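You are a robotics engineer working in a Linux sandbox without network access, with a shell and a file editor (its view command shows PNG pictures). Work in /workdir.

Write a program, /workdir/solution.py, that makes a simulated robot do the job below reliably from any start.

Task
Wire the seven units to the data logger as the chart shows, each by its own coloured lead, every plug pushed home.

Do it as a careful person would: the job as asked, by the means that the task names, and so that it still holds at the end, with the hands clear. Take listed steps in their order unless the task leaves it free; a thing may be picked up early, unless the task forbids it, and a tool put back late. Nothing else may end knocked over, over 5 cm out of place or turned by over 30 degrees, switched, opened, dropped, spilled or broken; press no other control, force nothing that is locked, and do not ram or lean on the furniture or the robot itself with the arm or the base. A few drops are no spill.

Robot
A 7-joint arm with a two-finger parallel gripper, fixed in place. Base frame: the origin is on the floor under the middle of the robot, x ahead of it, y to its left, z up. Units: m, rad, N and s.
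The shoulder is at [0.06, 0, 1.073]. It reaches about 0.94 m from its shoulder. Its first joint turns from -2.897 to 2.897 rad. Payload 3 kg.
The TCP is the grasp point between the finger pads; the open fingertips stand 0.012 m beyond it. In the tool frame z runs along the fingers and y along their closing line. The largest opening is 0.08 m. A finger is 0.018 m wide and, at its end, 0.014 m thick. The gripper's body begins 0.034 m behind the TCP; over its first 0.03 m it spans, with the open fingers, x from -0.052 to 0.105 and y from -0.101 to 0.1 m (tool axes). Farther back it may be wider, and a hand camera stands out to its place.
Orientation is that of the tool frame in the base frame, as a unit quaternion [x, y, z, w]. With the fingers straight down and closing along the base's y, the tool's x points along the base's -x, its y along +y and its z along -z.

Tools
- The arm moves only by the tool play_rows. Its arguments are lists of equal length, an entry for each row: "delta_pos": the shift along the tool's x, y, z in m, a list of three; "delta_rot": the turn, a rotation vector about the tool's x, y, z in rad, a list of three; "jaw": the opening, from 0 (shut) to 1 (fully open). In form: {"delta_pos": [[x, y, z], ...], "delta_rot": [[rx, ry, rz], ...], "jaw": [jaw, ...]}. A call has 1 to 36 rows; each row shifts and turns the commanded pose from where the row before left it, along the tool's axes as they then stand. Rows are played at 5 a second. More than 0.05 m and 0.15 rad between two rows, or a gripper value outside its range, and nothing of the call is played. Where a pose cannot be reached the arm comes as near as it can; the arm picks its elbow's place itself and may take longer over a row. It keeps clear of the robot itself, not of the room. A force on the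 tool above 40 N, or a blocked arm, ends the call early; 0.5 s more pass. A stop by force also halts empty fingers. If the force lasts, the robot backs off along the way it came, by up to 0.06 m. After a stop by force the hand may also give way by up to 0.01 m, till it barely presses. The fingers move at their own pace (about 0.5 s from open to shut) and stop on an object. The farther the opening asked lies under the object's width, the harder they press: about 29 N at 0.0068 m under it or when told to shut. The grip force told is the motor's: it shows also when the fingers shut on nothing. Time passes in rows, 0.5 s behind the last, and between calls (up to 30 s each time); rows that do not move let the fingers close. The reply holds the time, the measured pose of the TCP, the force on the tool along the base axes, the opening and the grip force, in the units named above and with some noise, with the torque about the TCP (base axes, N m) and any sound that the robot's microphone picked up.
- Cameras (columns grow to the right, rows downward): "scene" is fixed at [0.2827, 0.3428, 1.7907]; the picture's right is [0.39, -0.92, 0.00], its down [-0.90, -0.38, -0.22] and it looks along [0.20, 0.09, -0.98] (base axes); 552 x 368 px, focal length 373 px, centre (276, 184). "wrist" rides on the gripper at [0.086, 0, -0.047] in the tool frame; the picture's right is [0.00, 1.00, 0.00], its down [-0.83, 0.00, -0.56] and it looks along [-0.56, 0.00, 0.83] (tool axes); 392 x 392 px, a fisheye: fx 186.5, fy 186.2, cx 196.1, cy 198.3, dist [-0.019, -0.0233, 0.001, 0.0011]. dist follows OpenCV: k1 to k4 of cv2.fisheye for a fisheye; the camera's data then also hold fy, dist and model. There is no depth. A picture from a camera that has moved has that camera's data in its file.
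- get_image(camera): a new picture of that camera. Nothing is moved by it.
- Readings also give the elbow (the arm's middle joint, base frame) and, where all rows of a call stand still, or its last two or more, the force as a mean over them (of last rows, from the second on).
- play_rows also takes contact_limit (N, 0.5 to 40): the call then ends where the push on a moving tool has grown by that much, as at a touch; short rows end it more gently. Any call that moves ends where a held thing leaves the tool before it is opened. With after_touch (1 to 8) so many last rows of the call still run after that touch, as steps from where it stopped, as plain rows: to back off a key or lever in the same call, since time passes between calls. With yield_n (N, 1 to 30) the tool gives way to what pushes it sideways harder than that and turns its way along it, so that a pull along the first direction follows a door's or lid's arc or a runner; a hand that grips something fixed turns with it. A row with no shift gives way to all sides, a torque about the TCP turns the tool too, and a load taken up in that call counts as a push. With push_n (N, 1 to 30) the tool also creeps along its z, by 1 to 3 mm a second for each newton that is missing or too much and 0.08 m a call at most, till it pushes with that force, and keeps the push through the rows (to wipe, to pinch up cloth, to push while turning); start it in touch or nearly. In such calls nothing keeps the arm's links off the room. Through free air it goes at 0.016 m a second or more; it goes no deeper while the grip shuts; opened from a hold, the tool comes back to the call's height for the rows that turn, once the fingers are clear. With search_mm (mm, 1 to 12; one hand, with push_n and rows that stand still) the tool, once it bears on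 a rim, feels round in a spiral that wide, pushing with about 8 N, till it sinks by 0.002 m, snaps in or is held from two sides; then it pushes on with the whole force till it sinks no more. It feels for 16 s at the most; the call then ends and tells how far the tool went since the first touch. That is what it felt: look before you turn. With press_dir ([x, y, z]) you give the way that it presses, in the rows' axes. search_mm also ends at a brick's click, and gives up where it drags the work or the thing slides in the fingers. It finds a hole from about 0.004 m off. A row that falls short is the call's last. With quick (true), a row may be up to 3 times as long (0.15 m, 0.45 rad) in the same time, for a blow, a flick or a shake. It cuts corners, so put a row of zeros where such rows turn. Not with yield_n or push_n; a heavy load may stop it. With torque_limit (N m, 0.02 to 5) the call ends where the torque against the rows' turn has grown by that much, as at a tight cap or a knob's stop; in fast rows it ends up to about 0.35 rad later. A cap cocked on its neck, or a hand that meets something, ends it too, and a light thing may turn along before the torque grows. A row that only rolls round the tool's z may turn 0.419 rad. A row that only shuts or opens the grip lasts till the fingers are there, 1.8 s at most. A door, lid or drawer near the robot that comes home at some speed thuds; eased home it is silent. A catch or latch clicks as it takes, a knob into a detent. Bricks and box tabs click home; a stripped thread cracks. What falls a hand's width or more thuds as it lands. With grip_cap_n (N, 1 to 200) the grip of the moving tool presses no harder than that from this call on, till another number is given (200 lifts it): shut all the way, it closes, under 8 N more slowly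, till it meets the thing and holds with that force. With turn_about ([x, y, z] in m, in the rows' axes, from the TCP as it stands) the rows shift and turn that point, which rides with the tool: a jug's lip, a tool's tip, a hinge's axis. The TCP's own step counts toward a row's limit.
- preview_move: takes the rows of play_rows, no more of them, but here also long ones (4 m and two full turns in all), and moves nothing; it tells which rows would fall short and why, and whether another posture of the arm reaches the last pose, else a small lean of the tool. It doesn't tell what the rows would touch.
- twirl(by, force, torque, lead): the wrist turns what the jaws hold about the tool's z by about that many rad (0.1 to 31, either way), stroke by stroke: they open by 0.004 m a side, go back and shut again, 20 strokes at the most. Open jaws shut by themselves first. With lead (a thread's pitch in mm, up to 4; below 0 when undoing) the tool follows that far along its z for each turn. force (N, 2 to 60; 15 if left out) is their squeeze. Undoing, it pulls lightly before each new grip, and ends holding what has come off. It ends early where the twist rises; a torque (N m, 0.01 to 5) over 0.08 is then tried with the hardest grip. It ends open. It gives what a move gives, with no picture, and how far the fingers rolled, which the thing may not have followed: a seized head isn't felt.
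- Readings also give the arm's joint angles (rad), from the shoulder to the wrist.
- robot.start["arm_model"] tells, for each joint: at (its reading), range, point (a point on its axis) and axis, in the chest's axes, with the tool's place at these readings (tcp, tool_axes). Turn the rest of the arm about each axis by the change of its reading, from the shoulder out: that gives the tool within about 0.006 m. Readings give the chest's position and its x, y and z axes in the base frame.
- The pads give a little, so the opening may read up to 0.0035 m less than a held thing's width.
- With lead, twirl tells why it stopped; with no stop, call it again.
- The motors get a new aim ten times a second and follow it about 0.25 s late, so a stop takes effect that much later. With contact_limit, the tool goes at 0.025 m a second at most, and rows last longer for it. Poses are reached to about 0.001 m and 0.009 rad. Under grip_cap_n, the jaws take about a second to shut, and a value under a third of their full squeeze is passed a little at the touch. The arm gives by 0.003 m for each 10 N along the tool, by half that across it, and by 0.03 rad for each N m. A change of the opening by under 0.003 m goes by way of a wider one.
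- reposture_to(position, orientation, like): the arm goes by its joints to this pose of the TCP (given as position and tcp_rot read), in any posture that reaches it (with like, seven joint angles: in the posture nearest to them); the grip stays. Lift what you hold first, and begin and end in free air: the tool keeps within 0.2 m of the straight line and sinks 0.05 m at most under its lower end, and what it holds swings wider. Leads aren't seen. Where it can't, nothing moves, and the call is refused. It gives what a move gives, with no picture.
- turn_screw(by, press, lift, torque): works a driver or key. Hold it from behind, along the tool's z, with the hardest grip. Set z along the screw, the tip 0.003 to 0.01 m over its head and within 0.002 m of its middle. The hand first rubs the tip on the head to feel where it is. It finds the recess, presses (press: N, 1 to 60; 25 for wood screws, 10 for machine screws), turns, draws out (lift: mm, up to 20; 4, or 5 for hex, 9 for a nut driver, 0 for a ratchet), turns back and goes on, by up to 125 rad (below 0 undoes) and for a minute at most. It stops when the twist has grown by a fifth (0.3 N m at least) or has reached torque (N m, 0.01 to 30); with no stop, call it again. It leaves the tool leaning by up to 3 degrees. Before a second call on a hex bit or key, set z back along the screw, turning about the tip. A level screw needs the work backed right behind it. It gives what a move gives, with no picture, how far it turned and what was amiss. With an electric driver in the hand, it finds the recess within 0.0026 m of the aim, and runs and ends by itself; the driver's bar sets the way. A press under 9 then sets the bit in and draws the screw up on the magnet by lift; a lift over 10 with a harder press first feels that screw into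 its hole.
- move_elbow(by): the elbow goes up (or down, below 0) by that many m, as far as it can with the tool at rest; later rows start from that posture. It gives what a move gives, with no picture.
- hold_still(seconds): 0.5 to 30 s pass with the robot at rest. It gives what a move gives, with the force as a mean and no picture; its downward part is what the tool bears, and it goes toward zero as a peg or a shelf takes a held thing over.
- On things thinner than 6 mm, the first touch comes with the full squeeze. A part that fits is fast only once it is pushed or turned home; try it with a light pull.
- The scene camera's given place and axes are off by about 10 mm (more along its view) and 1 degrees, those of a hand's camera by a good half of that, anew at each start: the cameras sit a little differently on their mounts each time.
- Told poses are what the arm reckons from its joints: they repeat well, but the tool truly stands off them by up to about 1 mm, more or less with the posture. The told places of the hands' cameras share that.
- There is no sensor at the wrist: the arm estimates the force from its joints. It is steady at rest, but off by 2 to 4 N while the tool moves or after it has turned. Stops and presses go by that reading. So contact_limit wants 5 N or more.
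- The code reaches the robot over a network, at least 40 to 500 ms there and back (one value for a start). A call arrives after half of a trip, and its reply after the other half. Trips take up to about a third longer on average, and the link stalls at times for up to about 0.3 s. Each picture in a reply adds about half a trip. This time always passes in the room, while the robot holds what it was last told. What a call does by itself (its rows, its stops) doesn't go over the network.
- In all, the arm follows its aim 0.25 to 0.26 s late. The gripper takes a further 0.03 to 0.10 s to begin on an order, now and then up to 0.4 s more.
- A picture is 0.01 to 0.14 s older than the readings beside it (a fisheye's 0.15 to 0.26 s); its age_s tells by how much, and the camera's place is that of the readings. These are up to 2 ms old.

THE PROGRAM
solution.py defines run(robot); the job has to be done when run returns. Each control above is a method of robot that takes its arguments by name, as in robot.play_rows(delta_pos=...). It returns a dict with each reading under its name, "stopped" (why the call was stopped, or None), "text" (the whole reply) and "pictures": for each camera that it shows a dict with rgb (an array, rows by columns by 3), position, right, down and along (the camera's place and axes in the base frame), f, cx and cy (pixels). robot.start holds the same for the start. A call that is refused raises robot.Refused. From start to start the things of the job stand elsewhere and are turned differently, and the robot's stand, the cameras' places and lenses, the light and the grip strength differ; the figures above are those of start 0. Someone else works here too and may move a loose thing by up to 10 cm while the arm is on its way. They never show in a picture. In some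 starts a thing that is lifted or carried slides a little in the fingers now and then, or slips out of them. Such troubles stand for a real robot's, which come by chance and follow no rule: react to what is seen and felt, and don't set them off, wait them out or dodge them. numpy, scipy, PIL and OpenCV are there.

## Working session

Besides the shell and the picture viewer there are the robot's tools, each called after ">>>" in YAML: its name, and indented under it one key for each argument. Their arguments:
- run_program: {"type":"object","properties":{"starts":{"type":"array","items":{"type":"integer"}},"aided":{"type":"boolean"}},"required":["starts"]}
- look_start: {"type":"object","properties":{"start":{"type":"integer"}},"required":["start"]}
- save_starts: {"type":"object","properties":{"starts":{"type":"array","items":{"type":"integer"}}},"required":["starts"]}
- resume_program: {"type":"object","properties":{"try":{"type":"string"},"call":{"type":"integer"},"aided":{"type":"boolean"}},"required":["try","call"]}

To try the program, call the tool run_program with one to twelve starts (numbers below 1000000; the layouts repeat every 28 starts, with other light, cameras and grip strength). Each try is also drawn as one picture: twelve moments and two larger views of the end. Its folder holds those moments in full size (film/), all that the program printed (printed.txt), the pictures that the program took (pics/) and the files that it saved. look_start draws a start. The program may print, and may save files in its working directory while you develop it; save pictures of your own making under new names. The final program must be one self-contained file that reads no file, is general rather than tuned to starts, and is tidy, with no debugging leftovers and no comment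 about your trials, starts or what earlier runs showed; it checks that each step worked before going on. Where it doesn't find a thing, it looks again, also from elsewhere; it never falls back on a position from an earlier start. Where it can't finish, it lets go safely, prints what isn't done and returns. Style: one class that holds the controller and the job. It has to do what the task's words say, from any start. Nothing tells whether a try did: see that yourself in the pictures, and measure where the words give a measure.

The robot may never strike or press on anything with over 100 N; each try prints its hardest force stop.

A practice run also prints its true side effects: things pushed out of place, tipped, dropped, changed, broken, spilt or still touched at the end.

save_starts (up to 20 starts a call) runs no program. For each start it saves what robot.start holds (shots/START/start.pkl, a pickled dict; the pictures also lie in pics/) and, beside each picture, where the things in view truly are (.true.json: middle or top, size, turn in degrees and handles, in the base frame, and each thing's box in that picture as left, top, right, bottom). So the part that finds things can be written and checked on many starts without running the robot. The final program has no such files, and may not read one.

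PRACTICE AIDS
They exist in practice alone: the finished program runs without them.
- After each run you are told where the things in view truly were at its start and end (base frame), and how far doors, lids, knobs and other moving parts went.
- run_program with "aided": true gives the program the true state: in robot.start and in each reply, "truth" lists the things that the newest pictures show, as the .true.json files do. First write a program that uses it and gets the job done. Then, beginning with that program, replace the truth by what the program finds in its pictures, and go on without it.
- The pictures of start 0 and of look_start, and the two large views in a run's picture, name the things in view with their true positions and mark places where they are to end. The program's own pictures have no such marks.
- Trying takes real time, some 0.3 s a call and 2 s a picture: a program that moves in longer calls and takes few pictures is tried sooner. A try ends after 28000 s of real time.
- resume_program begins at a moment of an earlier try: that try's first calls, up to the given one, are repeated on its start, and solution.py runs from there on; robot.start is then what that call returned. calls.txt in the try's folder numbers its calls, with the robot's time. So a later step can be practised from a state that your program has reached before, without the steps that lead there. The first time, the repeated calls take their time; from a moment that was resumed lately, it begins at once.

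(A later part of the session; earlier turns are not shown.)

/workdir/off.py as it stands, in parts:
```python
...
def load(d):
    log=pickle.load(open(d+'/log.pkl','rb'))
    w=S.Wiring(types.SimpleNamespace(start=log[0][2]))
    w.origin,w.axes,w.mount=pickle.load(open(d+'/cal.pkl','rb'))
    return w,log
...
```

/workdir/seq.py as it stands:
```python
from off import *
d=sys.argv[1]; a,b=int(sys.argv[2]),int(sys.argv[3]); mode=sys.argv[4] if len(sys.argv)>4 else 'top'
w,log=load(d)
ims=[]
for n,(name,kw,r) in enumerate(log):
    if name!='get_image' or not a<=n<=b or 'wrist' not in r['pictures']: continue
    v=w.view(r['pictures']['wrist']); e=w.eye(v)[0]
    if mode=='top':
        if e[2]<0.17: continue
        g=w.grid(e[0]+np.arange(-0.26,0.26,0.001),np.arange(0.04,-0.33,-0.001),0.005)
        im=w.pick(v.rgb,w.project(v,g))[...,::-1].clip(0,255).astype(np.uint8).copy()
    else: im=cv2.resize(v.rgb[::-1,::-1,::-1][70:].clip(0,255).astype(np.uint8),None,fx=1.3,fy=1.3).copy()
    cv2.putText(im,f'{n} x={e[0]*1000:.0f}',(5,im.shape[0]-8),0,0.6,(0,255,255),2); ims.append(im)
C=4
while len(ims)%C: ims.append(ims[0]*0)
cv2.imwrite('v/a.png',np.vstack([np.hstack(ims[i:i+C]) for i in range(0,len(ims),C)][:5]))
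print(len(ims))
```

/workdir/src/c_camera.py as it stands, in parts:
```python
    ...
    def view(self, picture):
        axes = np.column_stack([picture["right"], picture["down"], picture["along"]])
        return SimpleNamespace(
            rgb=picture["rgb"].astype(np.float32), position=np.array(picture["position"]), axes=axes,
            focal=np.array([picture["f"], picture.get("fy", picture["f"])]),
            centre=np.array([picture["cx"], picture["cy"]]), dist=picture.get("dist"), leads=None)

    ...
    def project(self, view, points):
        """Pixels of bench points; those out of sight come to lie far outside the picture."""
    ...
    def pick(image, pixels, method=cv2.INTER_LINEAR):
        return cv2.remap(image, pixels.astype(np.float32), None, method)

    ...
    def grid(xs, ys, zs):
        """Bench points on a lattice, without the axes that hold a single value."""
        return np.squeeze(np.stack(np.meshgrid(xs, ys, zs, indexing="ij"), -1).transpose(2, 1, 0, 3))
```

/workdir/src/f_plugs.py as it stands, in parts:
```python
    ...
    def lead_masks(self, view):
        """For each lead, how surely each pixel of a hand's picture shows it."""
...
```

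View /workdir/v/a.png

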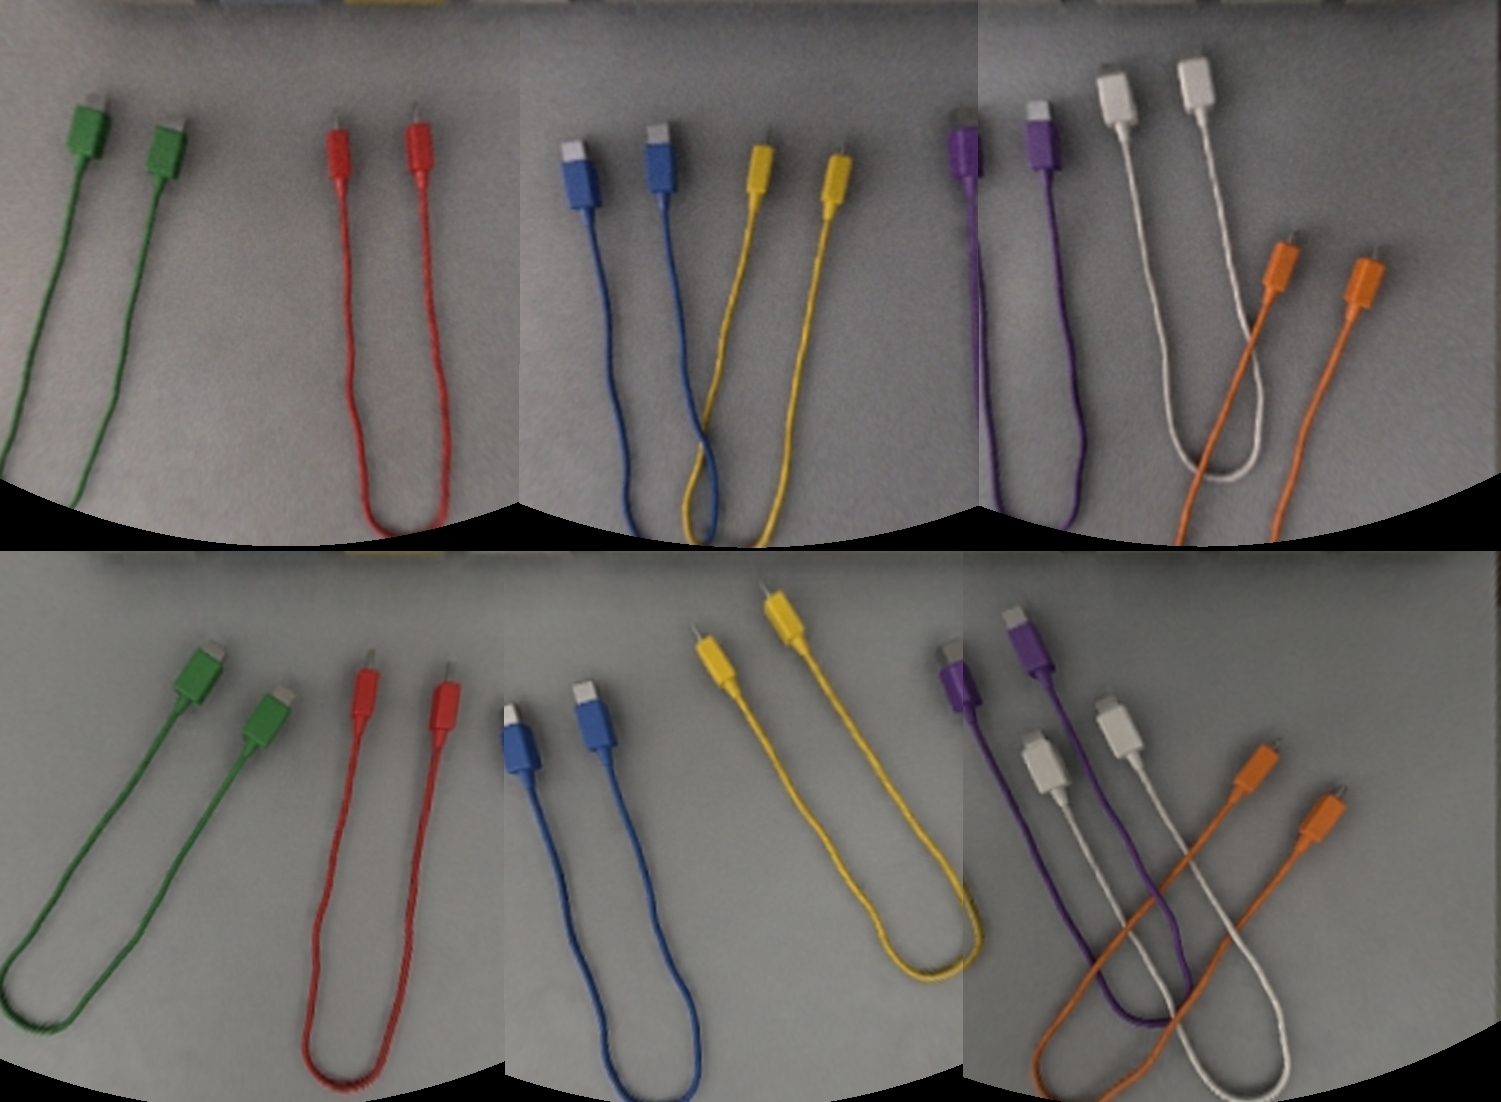

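View /workdir/v/b.png

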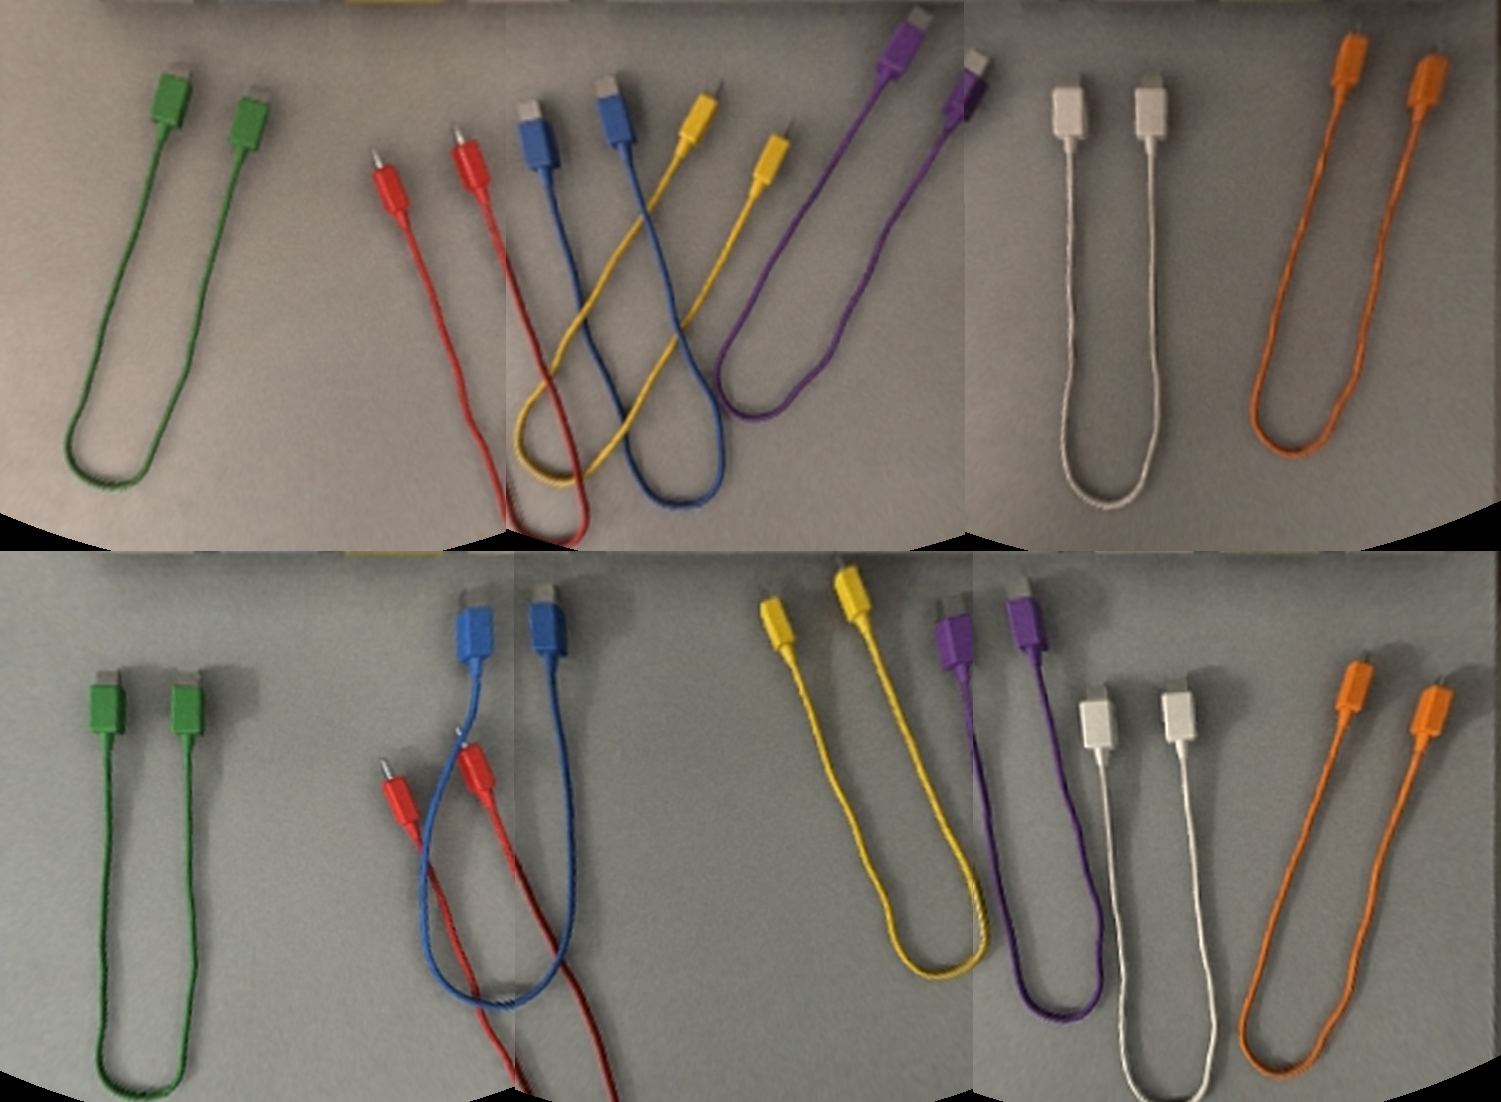

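```bash
cd /workdir && cat t13.py && python t13.py
```

```text
from off import *
ims=[]
for d in ('runs/009_start0','runs/009_start17'):
    w,log=load(d)
    for what,n,a,(pl,tu),fl in notes(d):
        if what!='in hand': continue
        h,q=P(a[1]),P(a[2]); v=w.view(log[a[0]][2]['pictures']['wrist'])
        B=lambda p:S.Plug(p.colour,pl+tu@p.centre,tu@p.axes,0)
        h,q=B(h),B(q); t=truth(w,log[n][2],h.colour,h.centre)
        k=S.LEADS[h.colour]
        s=''
        if t:
            pit=np.radians(t[1]['tilt']-90); c=t[0]+np.array([0,np.cos(pit),np.sin(pit)])*(S.SLEEVE-k.tip)/2+[0,0,w.origin[2]-0.74]*np.array(0)
            s=f"true-nominal {mm(c-h.centre)} pitch {t[1]['tilt']-90}"
        print(d[-2:],n,h.colour,'fit',mm(q.centre-h.centre),round(np.degrees(np.arcsin(q.axes[2,1])),1),s)
        im=draw(w,v,[h],6); c=(w.project(v,h.centre)*6).astype(int)
        im=im[c[1]-200:c[1]+160,c[0]-170:c[0]+170].copy(); cv2.putText(im,f'{n}',(5,20),0,0.6,(0,255,255),2); ims.append(im)
while len(ims)%6: ims.append(ims[0]*0)
cv2.imwrite('v/a.png',np.vstack([np.hstack(ims[i:i+6]) for i in range(0,len(ims),6)]))
t0 37 orange fit [-0.1, -0.2, -0.7] 6.7 
t0 59 orange fit [-0.8, -0.4, 0.2] 11.1 
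t0 89 orange fit [-1.0, -0.3, -1.2] 7.9 
t0 122 white fit [-0.6, -0.6, -3.1] 17.1 true-nominal [-0.9, -0.1, -1.4] pitch 0
t0 152 white fit [-1.0, -0.5, -2.6] 19.8 true-nominal [-1.2, -0.3, -1.4] pitch 3
t0 171 purple fit [-0.9, 0.6, -0.4] 1.1 
t0 200 purple fit [-0.3, 0.2, -0.4] 3.2 
t0 291 blue fit [-0.8, 0.1, -0.6] 3.2 true-nominal [-1.0, -0.3, -1.4] pitch 0
t0 310 blue fit [-0.1, 0.1, 0.4] 5.8 true-nominal [-0.7, -1.2, -0.5] pitch 4
t0 421 green fit [0.2, -0.2, 0.3] 1.2 true-nominal [0.7, -1.9, -0.4] pitch 0
t0 441 green fit [-0.8, -0.2, -0.0] 8.2 true-nominal [-0.6, -2.2, -1.4] pitch 5
17 38 orange fit [-0.6, -0.1, -0.7] 10.8 
17 62 orange fit [-1.1, -0.1, -0.8] 8.6 
17 91 orange fit [0.2, 0.0, -0.6] 7.2 
17 120 orange fit [0.2, 0.5, -2.2] 5.0 
17 151 white fit [-2.2, -0.2, -3.3] -3.4 true-nominal [0.1, 0.6, -1.2] pitch 1
17 172 white fit [-2.9, -0.1, -1.7] -6.3 true-nominal [-0.4, 1.5, -0.2] pitch -2
17 254 purple fit [-1.2, 0.5, -1.0] -1.6 
17 317 yellow fit [-0.6, -2.8, 7.5] 46.6 true-nominal [0.6, -1.2, -1.2] pitch 1
17 336 yellow fit [-2.1, -0.3, 0.2] 6.7 true-nominal [-1.0, 0.0, -1.2] pitch 1
17 388 blue fit [-1.1, 0.4, 0.3] 0.2 true-nominal [1.0, -0.2, -1.2] pitch 1
17 407 blue fit [-0.7, -0.0, 0.8] -4.7 true-nominal [0.6, -1.9, -0.2] pitch -1
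17 426 red fit [-1.4, 0.0, -0.2] 7.9 true-nominal [0.1, -0.1, -0.2] pitch 1
17 447 red fit [-1.3, 0.1, -0.7] 7.2 true-nominal [-0.0, -0.7, -1.2] pitch 0
17 478 green fit [-1.1, 0.4, 0.1] -0.3 true-nominal [0.6, -0.7, -0.3] pitch 0
17 498 green fit [-1.4, 0.6, 0.3] 1.8 true-nominal [-0.0, 0.5, -1.2] pitch 0
```

View /workdir/v/a.png

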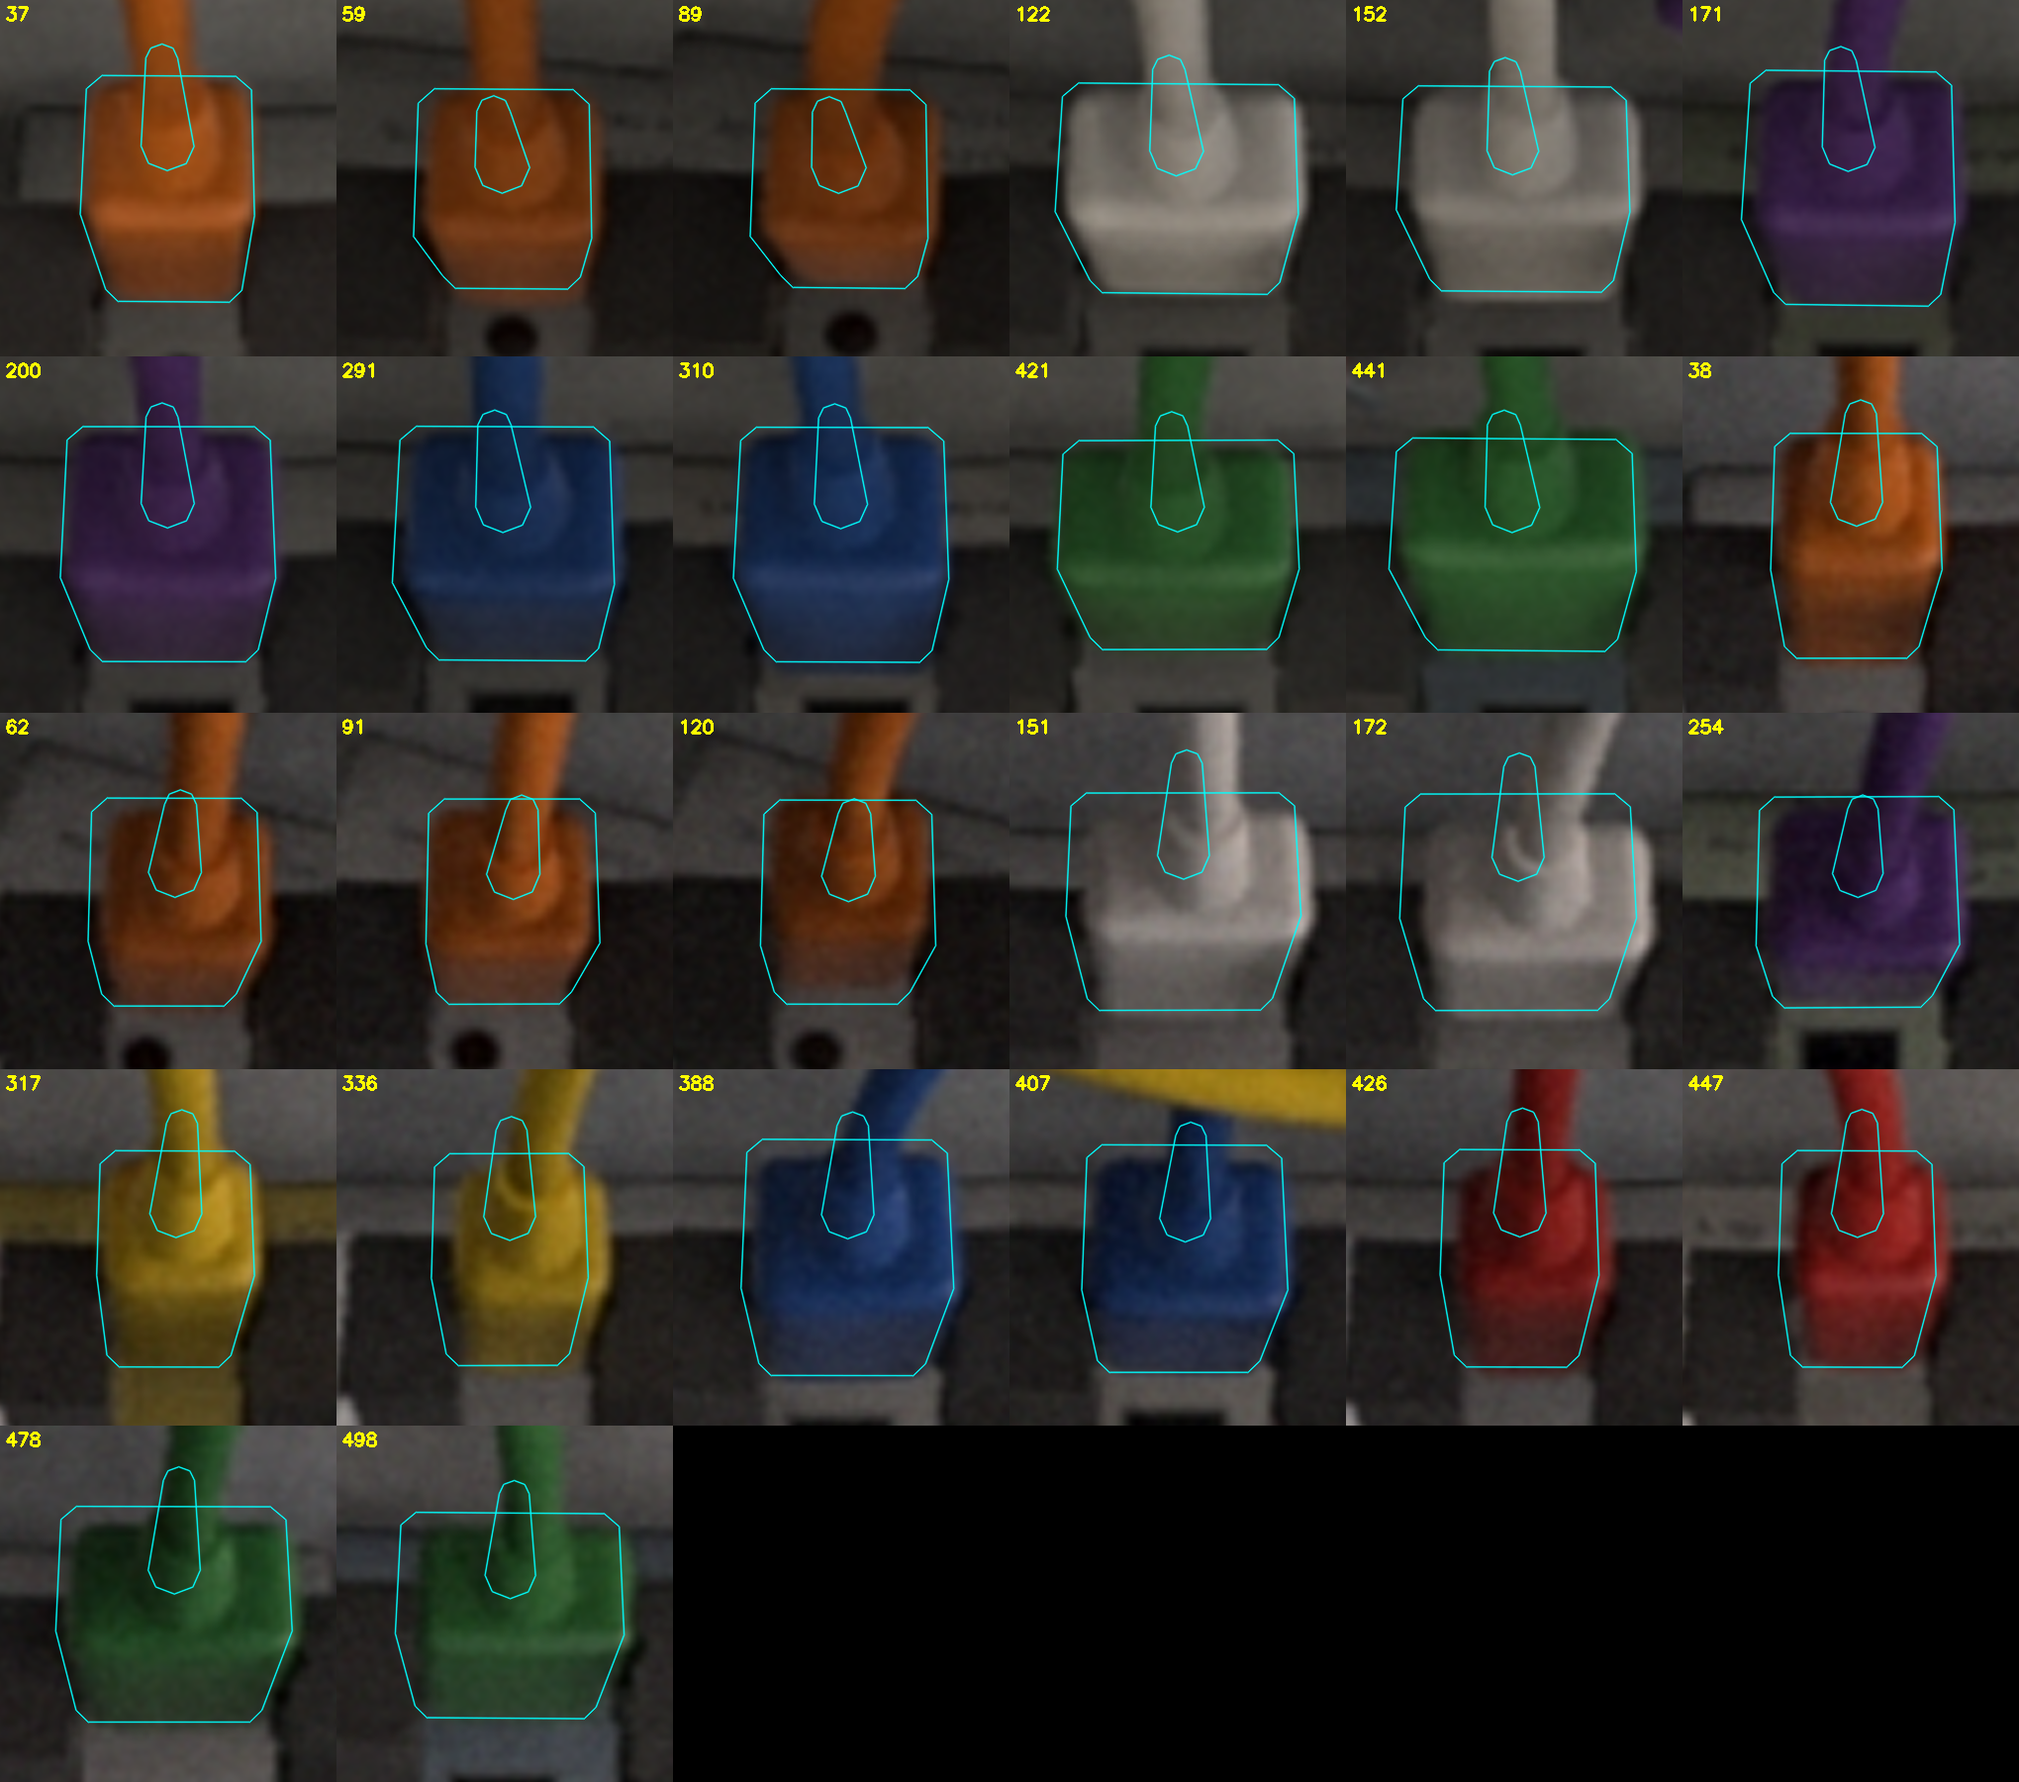

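```bash
cd /workdir && cat > t15.py <<'E'
from off import *
import collections
for d in ('runs/009_start0','runs/009_start17'):
    w,log=load(d)
    c=collections.Counter()
    for n,(name,kw,r) in enumerate(log):
        for l in r['text'].split('\n'):
            if 'heard' in l or 'pop' in l: c[name,l]+=1
        if r.get('stopped'): c['stop',r['stopped'][:20]+'..'+r['stopped'][16:110]]+=0
    for k,v in c.items(): print(k,v)
print(log[40][2].keys()); print(log[40][2]['text'])
for i in range(28,48): print(i,log[i][0],log[i][2].get('time_s'),len(log[i][1].get('jaw',[])),list(log[i][2].get('pictures',{})))
print([r['text'] for n,k,r in log if n=='get_image'][5])
E
python t15.py; ls runs/009_start0 runs/009_start0/film | head -40; du -sh runs; df -h . | tail -1
```

```text
('stop', 'stopped in row 14: t..4: the force on the tool changed by as much as was asked; the commanded pose now lies on the r') 0
('play_rows', 'heard: snap') 9
('stop', 'stopped in row 13: t..3: the force on the tool changed by as much as was asked; the commanded pose now lies on the r') 0
('stop', 'stopped in row 7: th..: the force on the tool changed by as much as was asked; the commanded pose now lies on the ro') 0
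('stop', 'stopped in row 6: th..: the force on the tool changed by as much as was asked; the commanded pose now lies on the ro') 0
('play_rows', 'heard: pop') 1
('stop', 'stopped in row 17: t..7: the force on the tool changed by as much as was asked; the commanded pose now lies on the r') 0
('stop', 'stopped in row 15: t..5: the force on the tool changed by as much as was asked; the commanded pose now lies on the r') 0
('stop', 'stopped in row 20: t..0: the force on the tool changed by as much as was asked; the commanded pose now lies on the r') 0
('stop', 'stopped in row 12: t..2: the force on the tool changed by as much as was asked; the commanded pose now lies on the r') 0
('stop', 'stopped in row 5: th..: the force on the tool changed by as much as was asked; the commanded pose now lies on the ro') 0
('stop', 'stopped in row 4: th..: the force on the tool changed by as much as was asked; the commanded pose now lies on the ro') 0
('stop', 'stopped in row 8: th..: the force on the tool changed by as much as was asked; the commanded pose now lies on the ro') 0
('stop', 'stopped in row 2: it..: it sank and bears again, or is held from two sides; the commanded pose is now the measured o') 0
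('stop', 'stopped in row 7: th..: the force on the tool passed its limit at 40 N (the readings are from after the stop); the c') 0
('stop', 'stopped in row 11: t..1: the force on the tool changed by as much as was asked; the commanded pose now lies on the r') 0
('play_rows', 'heard: snap') 10
('stop', 'stopped in row 2: it..: it sank and bears again, or is held from two sides; the commanded pose is now the measured o') 0
('stop', 'stopped in row 7: th..: the force on the tool changed by as much as was asked; the commanded pose now lies on the ro') 0
('stop', 'stopped in row 4: th..: the force on the tool changed by as much as was asked; the commanded pose now lies on the ro') 0
('stop', 'stopped in row 13: t..3: the force on the tool changed by as much as was asked; the commanded pose now lies on the r') 0
('stop', 'stopped in row 14: t..4: the force on the tool changed by as much as was asked; the commanded pose now lies on the r') 0
('stop', 'stopped in row 12: t..2: the force on the tool changed by as much as was asked; the commanded pose now lies on the r') 0
('stop', 'stopped in row 15: t..5: the force on the tool changed by as much as was asked; the commanded pose now lies on the r') 0
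('stop', 'stopped in row 6: th..: the force on the tool changed by as much as was asked; the commanded pose now lies on the ro') 0
('play_rows', 'heard: pop') 2
('stop', 'stopped in row 17: t..7: the force on the tool changed by as much as was asked; the commanded pose now lies on the r') 0
('stop', 'stopped in row 16: t..6: the force on the tool changed by as much as was asked; the commanded pose now lies on the r') 0
('stop', 'stopped in row 9: th..: the force on the tool changed by as much as was asked; the commanded pose now lies on the ro') 0
('stop', 'stopped in row 10: t..0: the force on the tool changed by as much as was asked; the commanded pose now lies on the r') 0
('stop', 'stopped in row 18: t..8: the force on the tool changed by as much as was asked; the commanded pose now lies on the r') 0
dict_keys(['stopped', 'text', 'time_s', 'position', 'tcp_rot', 'wrist_force', 'moment', 'width', 'finger_force', 'joint angles', 'elbow', "joints allow a turn about the tool's z of", 'chest position', 'chest axes', 'stopped in row 11', 'truth', 'pictures'])
time_s: 54.0
position: [0.7561, 0.3157, 0.7933]
tcp_rot: [-0.381, 0.924, 0.009, 0.023]
wrist_force: [-2.1, -0.2, 3.0]
moment: [-0.02, 0.01, 0.05]
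width: 0.012
finger_force: 40.3
joint angles: [0.644, 1.061, -0.33, 1.192, 0.389, 0.901, -0.539]
elbow: [0.3268, 0.1672, 1.1592]
joints allow a turn about the tool's z of: [2.793, -3.491]
chest position: [-0.0, -0.0001, 1.0731]
chest axes: [[1.0, 0.0, 0.0001], [0.0, 1.0, 0.0001], [-0.0001, -0.0001, 1.0]]
stopped in row 11: the force on the tool changed by as much as was asked; the commanded pose now lies on the row's line, as far along as the tool got
28 play_rows 36.5 4 []
29 get_image None 0 ['wrist']
30 preview_move None 2 []
31 play_rows 39.7 7 []
32 get_image None 0 ['wrist']
33 play_rows 41.4 1 []
34 play_rows 42.3 2 []
35 play_rows 44.3 7 []
36 play_rows 45.3 1 []
37 play_rows 49.0 16 []
38 get_image None 0 ['wrist']
39 play_rows 51.1 5 []
40 play_rows 54.0 19 []
41 play_rows 55.0 2 []
42 play_rows 60.2 2 []
43 play_rows 61.0 1 []
44 play_rows 62.1 2 []
45 play_rows 63.1 2 []
46 preview_move None 3 []
47 preview_move None 3 []
taken
runs/009_start0:
cal.pkl
calls.txt
film
film.png
log.pkl
notes.pkl
pics
printed.txt
solution.py

runs/009_start0/film:
00_0s.png
01_25s.png
02_63s.png
03_88s.png
04_120s.png
05_159s.png
06_224s.png
07_283s.png
08_351s.png
09_435s.png
10_597s.png
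11_671s.png
271M	runs
/dev/vda        252G  1.7G   80G   3% /
```

```bash
cd /workdir && cat > t16.py <<'E'
from off import *
ims=[]
for d in ('runs/009_start0','runs/009_start17'):
    w,log=load(d)
    vs=[w.view(r['pictures']['wrist']) for n,k,r in log if n=='get_image'][-3:]
    ims.append(np.hstack([cv2.resize(v.rgb[::-1,::-1,::-1].clip(0,255).astype(np.uint8),None,fx=1.7,fy=1.7,interpolation=cv2.INTER_CUBIC)[100:] for v in vs]))
    for c,x0,(a,b) in (('blue',-0.1875,(0,1)),('yellow',-0.2625,(0,1)),('green',-0.114,(0,1)),('white',0.076,(1,2)),('purple',0.038,(1,2)),('orange',0.114,(1,2))):
        out=[]
        for y in np.arange(-0.04,-0.15,-0.01):
            g=w.grid(x0+np.arange(-0.06,0.06,0.0005),y,np.arange(0,0.046,0.0005))
            m=np.prod([w.pick(cv2.blur(w.lead_masks(v)[c],(3,3)),w.project(v,g)) for v in (vs[a],vs[b])],0)
            i=np.unravel_index(cv2.blur(m,(5,5)).argmax(),m.shape); out.append((round((g[i][0]-x0)*1000),round(g[i][2]*1000)) if m.max()>0.3 else None)
        print(c,out)
cv2.imwrite('v/a.png',np.vstack(ims))
E
python t16.py
```

```text
blue [(1, 41), (1, 40), (2, 38), (3, 36), (5, 32), (7, 28), (9, 25), (11, 22), (13, 18), (17, 15), (21, 12)]
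yellow [None, None, None, None, None, None, None, None, None, None, None]
green [(0, 40), (0, 40), (-2, 38), (-4, 37), (-7, 35), (-11, 32), (-16, 30), (-22, 28), (-27, 26), (-32, 24), (-39, 22)]
white [(0, 40), (0, 40), (1, 38), (26, 8), (21, 14), (18, 18), (15, 20), (10, 25), (11, 22), (13, 17), (-6, 30)]
purple [(0, 41), (1, 41), (2, 39), (3, 36), (6, 33), (11, 30), (17, 27), (23, 24), (30, 22), (38, 19), (47, 16)]
orange [(0, 38), (1, 36), (1, 32), (2, 29), (6, 23), (10, 18), (15, 14), (20, 12), (25, 9), (32, 7), (39, 5)]
blue [(0, 40), (0, 38), (-1, 36), (-1, 34), (-1, 30), None, (-3, 23), (-3, 20), (-3, 17), (-2, 14), (34, 46)]
yellow [(1, 40), (2, 40), (8, 38), (22, 36), (43, 32), None, None, None, None, None, None]
green [(0, 40), (-1, 40), (-2, 39), (-4, 37), (-7, 36), (-11, 33), (-16, 32), (-22, 29), (-26, 28), (-31, 26), (-38, 23)]
white [(-1, 40), (-1, 40), (0, 38), (2, 34), (4, 32), (8, 28), (-4, 46), (15, 22), (20, 20), (38, 0), None]
purple [None, None, None, None, None, None, None, None, None, None, None]
orange [None, None, (49, 2), (52, 2), (53, 6), (55, 8), (58, 8), None, None, None, None]
```

View /workdir/v/a.png

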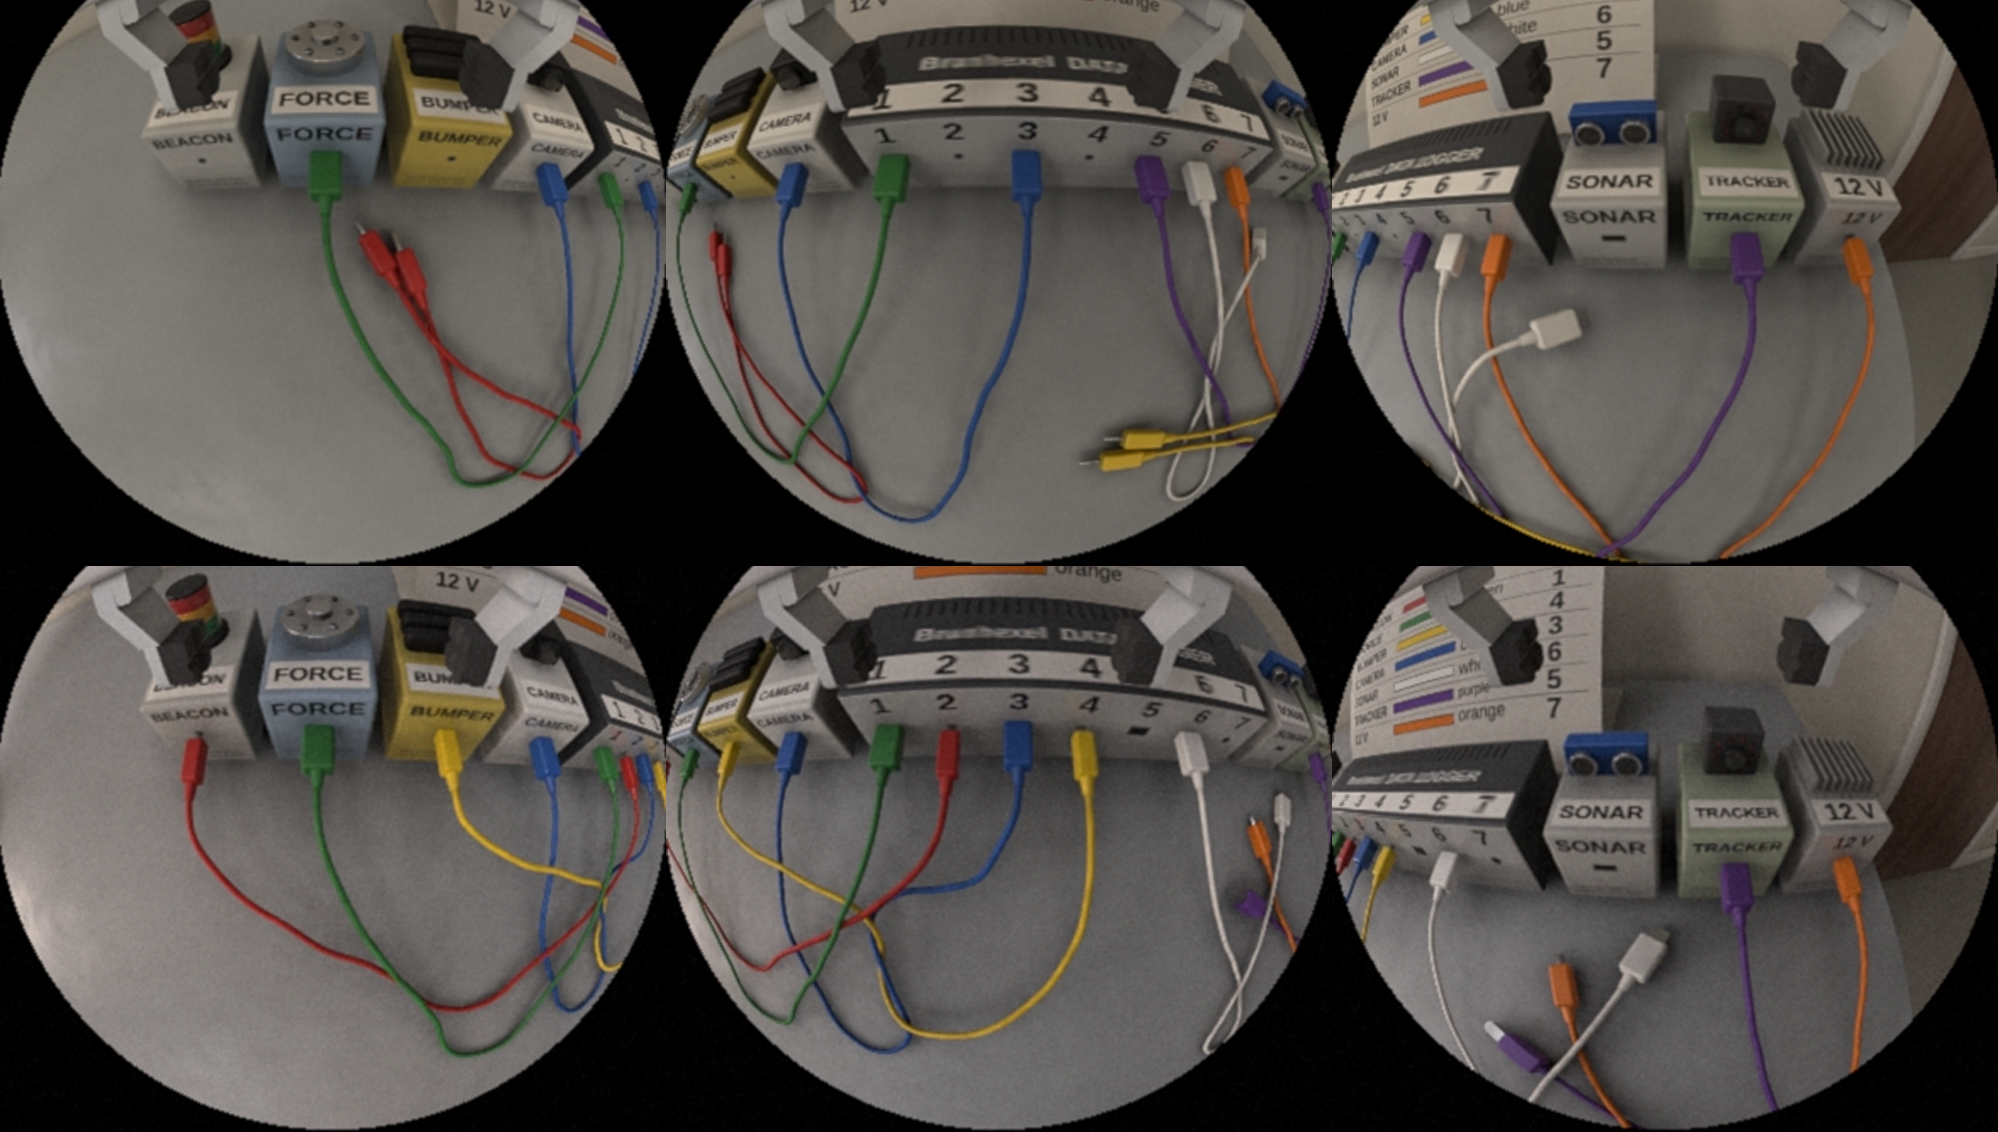

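```bash
cd /workdir && cat src/x3.py; cat runs/010_start17/printed.txt; python seq.py runs/010_start17 26 200
```

```text
def run(robot):
    rec=Rec(robot); w=Dev(rec)
    try:
        w.find_devices(); w.note('found')
        for p in STATIONS: w.look_down(*p)
        tests=[('green',-1,0.15,(0,0),(0,-0.05),0,6),('green',1,0.15,(0,0),(0.04,0),0.5,6),
               ('red',-1,0.15,(0,0),(-0.04,0),0,6),('red',1,0.0,(0,0),(0.03,0),0,6),
               ('blue',-1,0.15,(-0.016,0),(-0.02,-0.04),0,6),('blue',1,0.15,(0,0),(0,-0.05),0,None),
               ('yellow',-1,0.15,(0,0),(-0.03,-0.03),0.6,4),('yellow',1,0.3,(0.014,0),(0.02,-0.04),0,6)]
        for c,side,tilt,off,d,rot,push in tests:
            v,p=w.seek(c,side); print(c,side,tilt,off,d,rot,push,'\n  before',w.true(c))
            top=p.centre+[off[0],off[1],0]; top[2]=LEADS[c].height
            ax=w.hand(0,tilt); tcp=top-ax@[-0.009*(tilt>0),0,0.012]
            w.travel(tcp+0.012*UP,ax,jaw=0)
            w.move((tcp-0.006*UP,None,0.002),contact_limit=5)
            print('  touch',mm(w.place-tcp),w.reply['wrist_force'],w.true(c))
            goal=w.place+[d[0],d[1],0]
            if push: w.move((goal,w.hand(rot,tilt),0.005),push_n=push,press_dir=(-UP@w.turn).tolist())
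            else: w.move((goal-0.002*UP,w.hand(rot,tilt),0.005))
            w.aim=w.measured()
            print('  moved',mm(w.place-tcp),w.reply['wrist_force'],w.reply['stopped'],w.true(c))
            w.move((w.place+0.05*UP,None,0.02)); print('  after',w.true(c))
        for p in STATIONS: w.look_down(*p)
    except Exception: traceback.print_exc(file=__import__('sys').stdout)
    finally: rec.save()
frame [0.6913 0.4126 0.7415] mount [-1.8, -2.5, 4.6, -9.7, 4.5, -9.5]
green -1 0.15 (0, 0) (0, -0.05) 0 6 
  before [([-445.4, -80.7, 4.5], -15, 90), ([-399.5, -92.8, 4.5], -15, 90)]
  touch [0.2, 0.5, 1.2] [0.6, -0.1, 1.1] [([-446.1, -80.0, 4.5], -15, 90), ([-399.5, -92.8, 4.5], -15, 90)]
   [32] t=47.4 stop: stopped in row 6: the force on the tool passed its limit at 40 N (the readings a [-0.2, 0.4, -0.3]
  moved [-1.3, -18.3, -0.8] [-0.2, 0.4, -0.3] stopped in row 6: the force on the tool passed its limit at 40 N (the readings are from after the stop); the commanded pose is now the measured one [([-449.6, -83.5, 4.5], -14, 90), ([-399.5, -92.8, 4.5], -15, 90)]
  after [([-449.6, -83.5, 4.5], -14, 90), ([-399.5, -92.8, 4.5], -15, 90)]
green 1 0.15 (0, 0) (0.04, 0) 0.5 6 
  before [([-449.6, -83.5, 4.5], -14, 90), ([-399.5, -92.8, 4.5], -15, 90)]
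  touch [-0.2, 0.3, 1.1] [0.2, -0.1, 0.9] [([-449.6, -83.5, 4.5], -14, 90), ([-399.5, -92.8, 4.5], -14, 90)]
   [39] t=58.2 stop: stopped in row 8: the force on the tool passed its limit at 40 N (the readings a [1.4, -0.8, 2.1]
  moved [35.2, -1.1, -0.1] [1.4, -0.8, 2.1] stopped in row 8: the force on the tool passed its limit at 40 N (the readings are from after the stop); the commanded pose is now the measured one [([-449.6, -83.5, 4.5], -14, 90), ([-386.7, -97.0, 4.5], -18, 90)]
  after [([-449.6, -83.5, 4.5], -14, 90), ([-387.4, -97.7, 4.5], -18, 90)]
red -1 0.15 (0, 0) (-0.04, 0) 0 6 
  before [([-297.6, -91.5, 4.5], 5, 90), ([-249.5, -87.3, 4.5], 5, 90)]
  touch [0.3, -0.0, 0.8] [-0.7, 0.1, 2.1] [([-297.6, -91.5, 4.5], 5, 90), ([-249.5, -87.3, 4.5], 5, 90)]
  moved [-39.8, 0.0, -1.7] [-0.3, -1.4, 1.1] None [([-312.5, -90.8, 4.5], 7, 90), ([-249.5, -87.3, 4.5], 5, 90)]
  after [([-312.5, -90.8, 4.5], 7, 90), ([-249.5, -87.3, 4.5], 5, 90)]
red 1 0.0 (0, 0) (0.03, 0) 0 6 
  before [([-312.5, -90.8, 4.5], 7, 90), ([-249.5, -87.3, 4.5], 5, 90)]
  touch [-0.8, 0.2, -1.4] [-2.2, 0.2, 2.5] [([-312.5, -90.8, 4.5], 7, 90), ([-249.5, -87.3, 4.5], 5, 90)]
  moved [29.5, -0.1, -1.3] [-2.4, 2.9, 6.7] None [([-312.5, -90.8, 4.5], 7, 90), ([-235.4, -85.9, 4.5], 1, 90)]
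  after [([-312.5, -90.8, 4.5], 7, 90), ([-235.4, -85.9, 4.5], 1, 90)]
blue -1 0.15 (-0.016, 0) (-0.02, -0.04) 0 6 
  before [([-149.2, -110.1, 5.5], 11, 90), ([-101.8, -100.9, 5.5], 4, 90)]
  touch [-0.2, 0.7, 1.1] [0.5, 1.3, 1.7] [([-149.2, -110.1, 5.5], 11, 90), ([-101.8, -100.9, 5.5], 4, 90)]
  moved [-19.6, -40.1, -12.0] [1.5, 1.4, -0.4] None [([-150.6, -112.9, 5.5], 10, 90), ([-101.8, -100.9, 5.5], 4, 90)]
  after [([-150.6, -112.9, 5.5], 10, 90), ([-101.8, -100.9, 5.5], 4, 90)]
blue 1 0.15 (0, 0) (0, -0.05) 0 None 
  before [([-150.6, -112.9, 5.5], 10, 90), ([-101.8, -100.9, 5.5], 4, 90)]
  touch [-0.2, -0.1, 1.1] [0.5, 0.7, 1.0] [([-150.6, -112.9, 5.5], 10, 90), ([-101.8, -100.9, 5.5], 4, 90)]
  moved [-0.2, -49.8, -0.8] [0.6, 3.3, -1.4] None [([-150.6, -112.9, 5.5], 10, 90), ([-101.8, -100.9, 5.5], 6, 90)]
  after [([-150.6, -112.9, 5.5], 10, 90), ([-101.8, -100.9, 5.5], 6, 90)]
yellow -1 0.15 (0, 0) (-0.03, -0.03) 0.6 4 
  before [([-43.1, -101.7, 4.5], -10, 90), ([2.2, -107.4, 4.5], -12, 90)]
  touch [-0.5, -0.1, 0.8] [-0.3, 0.9, 1.9] [([-43.1, -101.7, 4.5], -10, 90), ([2.2, -107.4, 4.5], -12, 90)]
  moved [-30.4, -30.1, -4.8] [0.5, 0.2, -0.7] None [([-60.1, -104.5, 5.5], -7, 93), ([2.2, -107.4, 4.5], -12, 90)]
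  after [([-60.8, -105.2, 4.5], -7, 90), ([2.2, -107.4, 4.5], -12, 90)]
yellow 1 0.3 (0.014, 0) (0.02, -0.04) 0 6 
  before [([-60.8, -105.2, 4.5], -7, 90), ([2.2, -107.4, 4.5], -12, 90)]
  touch [-0.4, -0.1, 3.5] [-0.7, 0.2, 1.5] [([-60.8, -105.2, 4.5], -7, 90), ([2.2, -107.4, 4.5], -12, 90)]
  moved [19.4, -38.9, -6.4] [2.2, -0.3, 1.2] None [([-60.8, -105.2, 4.5], -7, 90), ([2.2, -108.8, 4.5], -12, 90)]
  after [([-60.8, -105.2, 4.5], -7, 90), ([2.2, -108.8, 4.5], -12, 90)]
12
```

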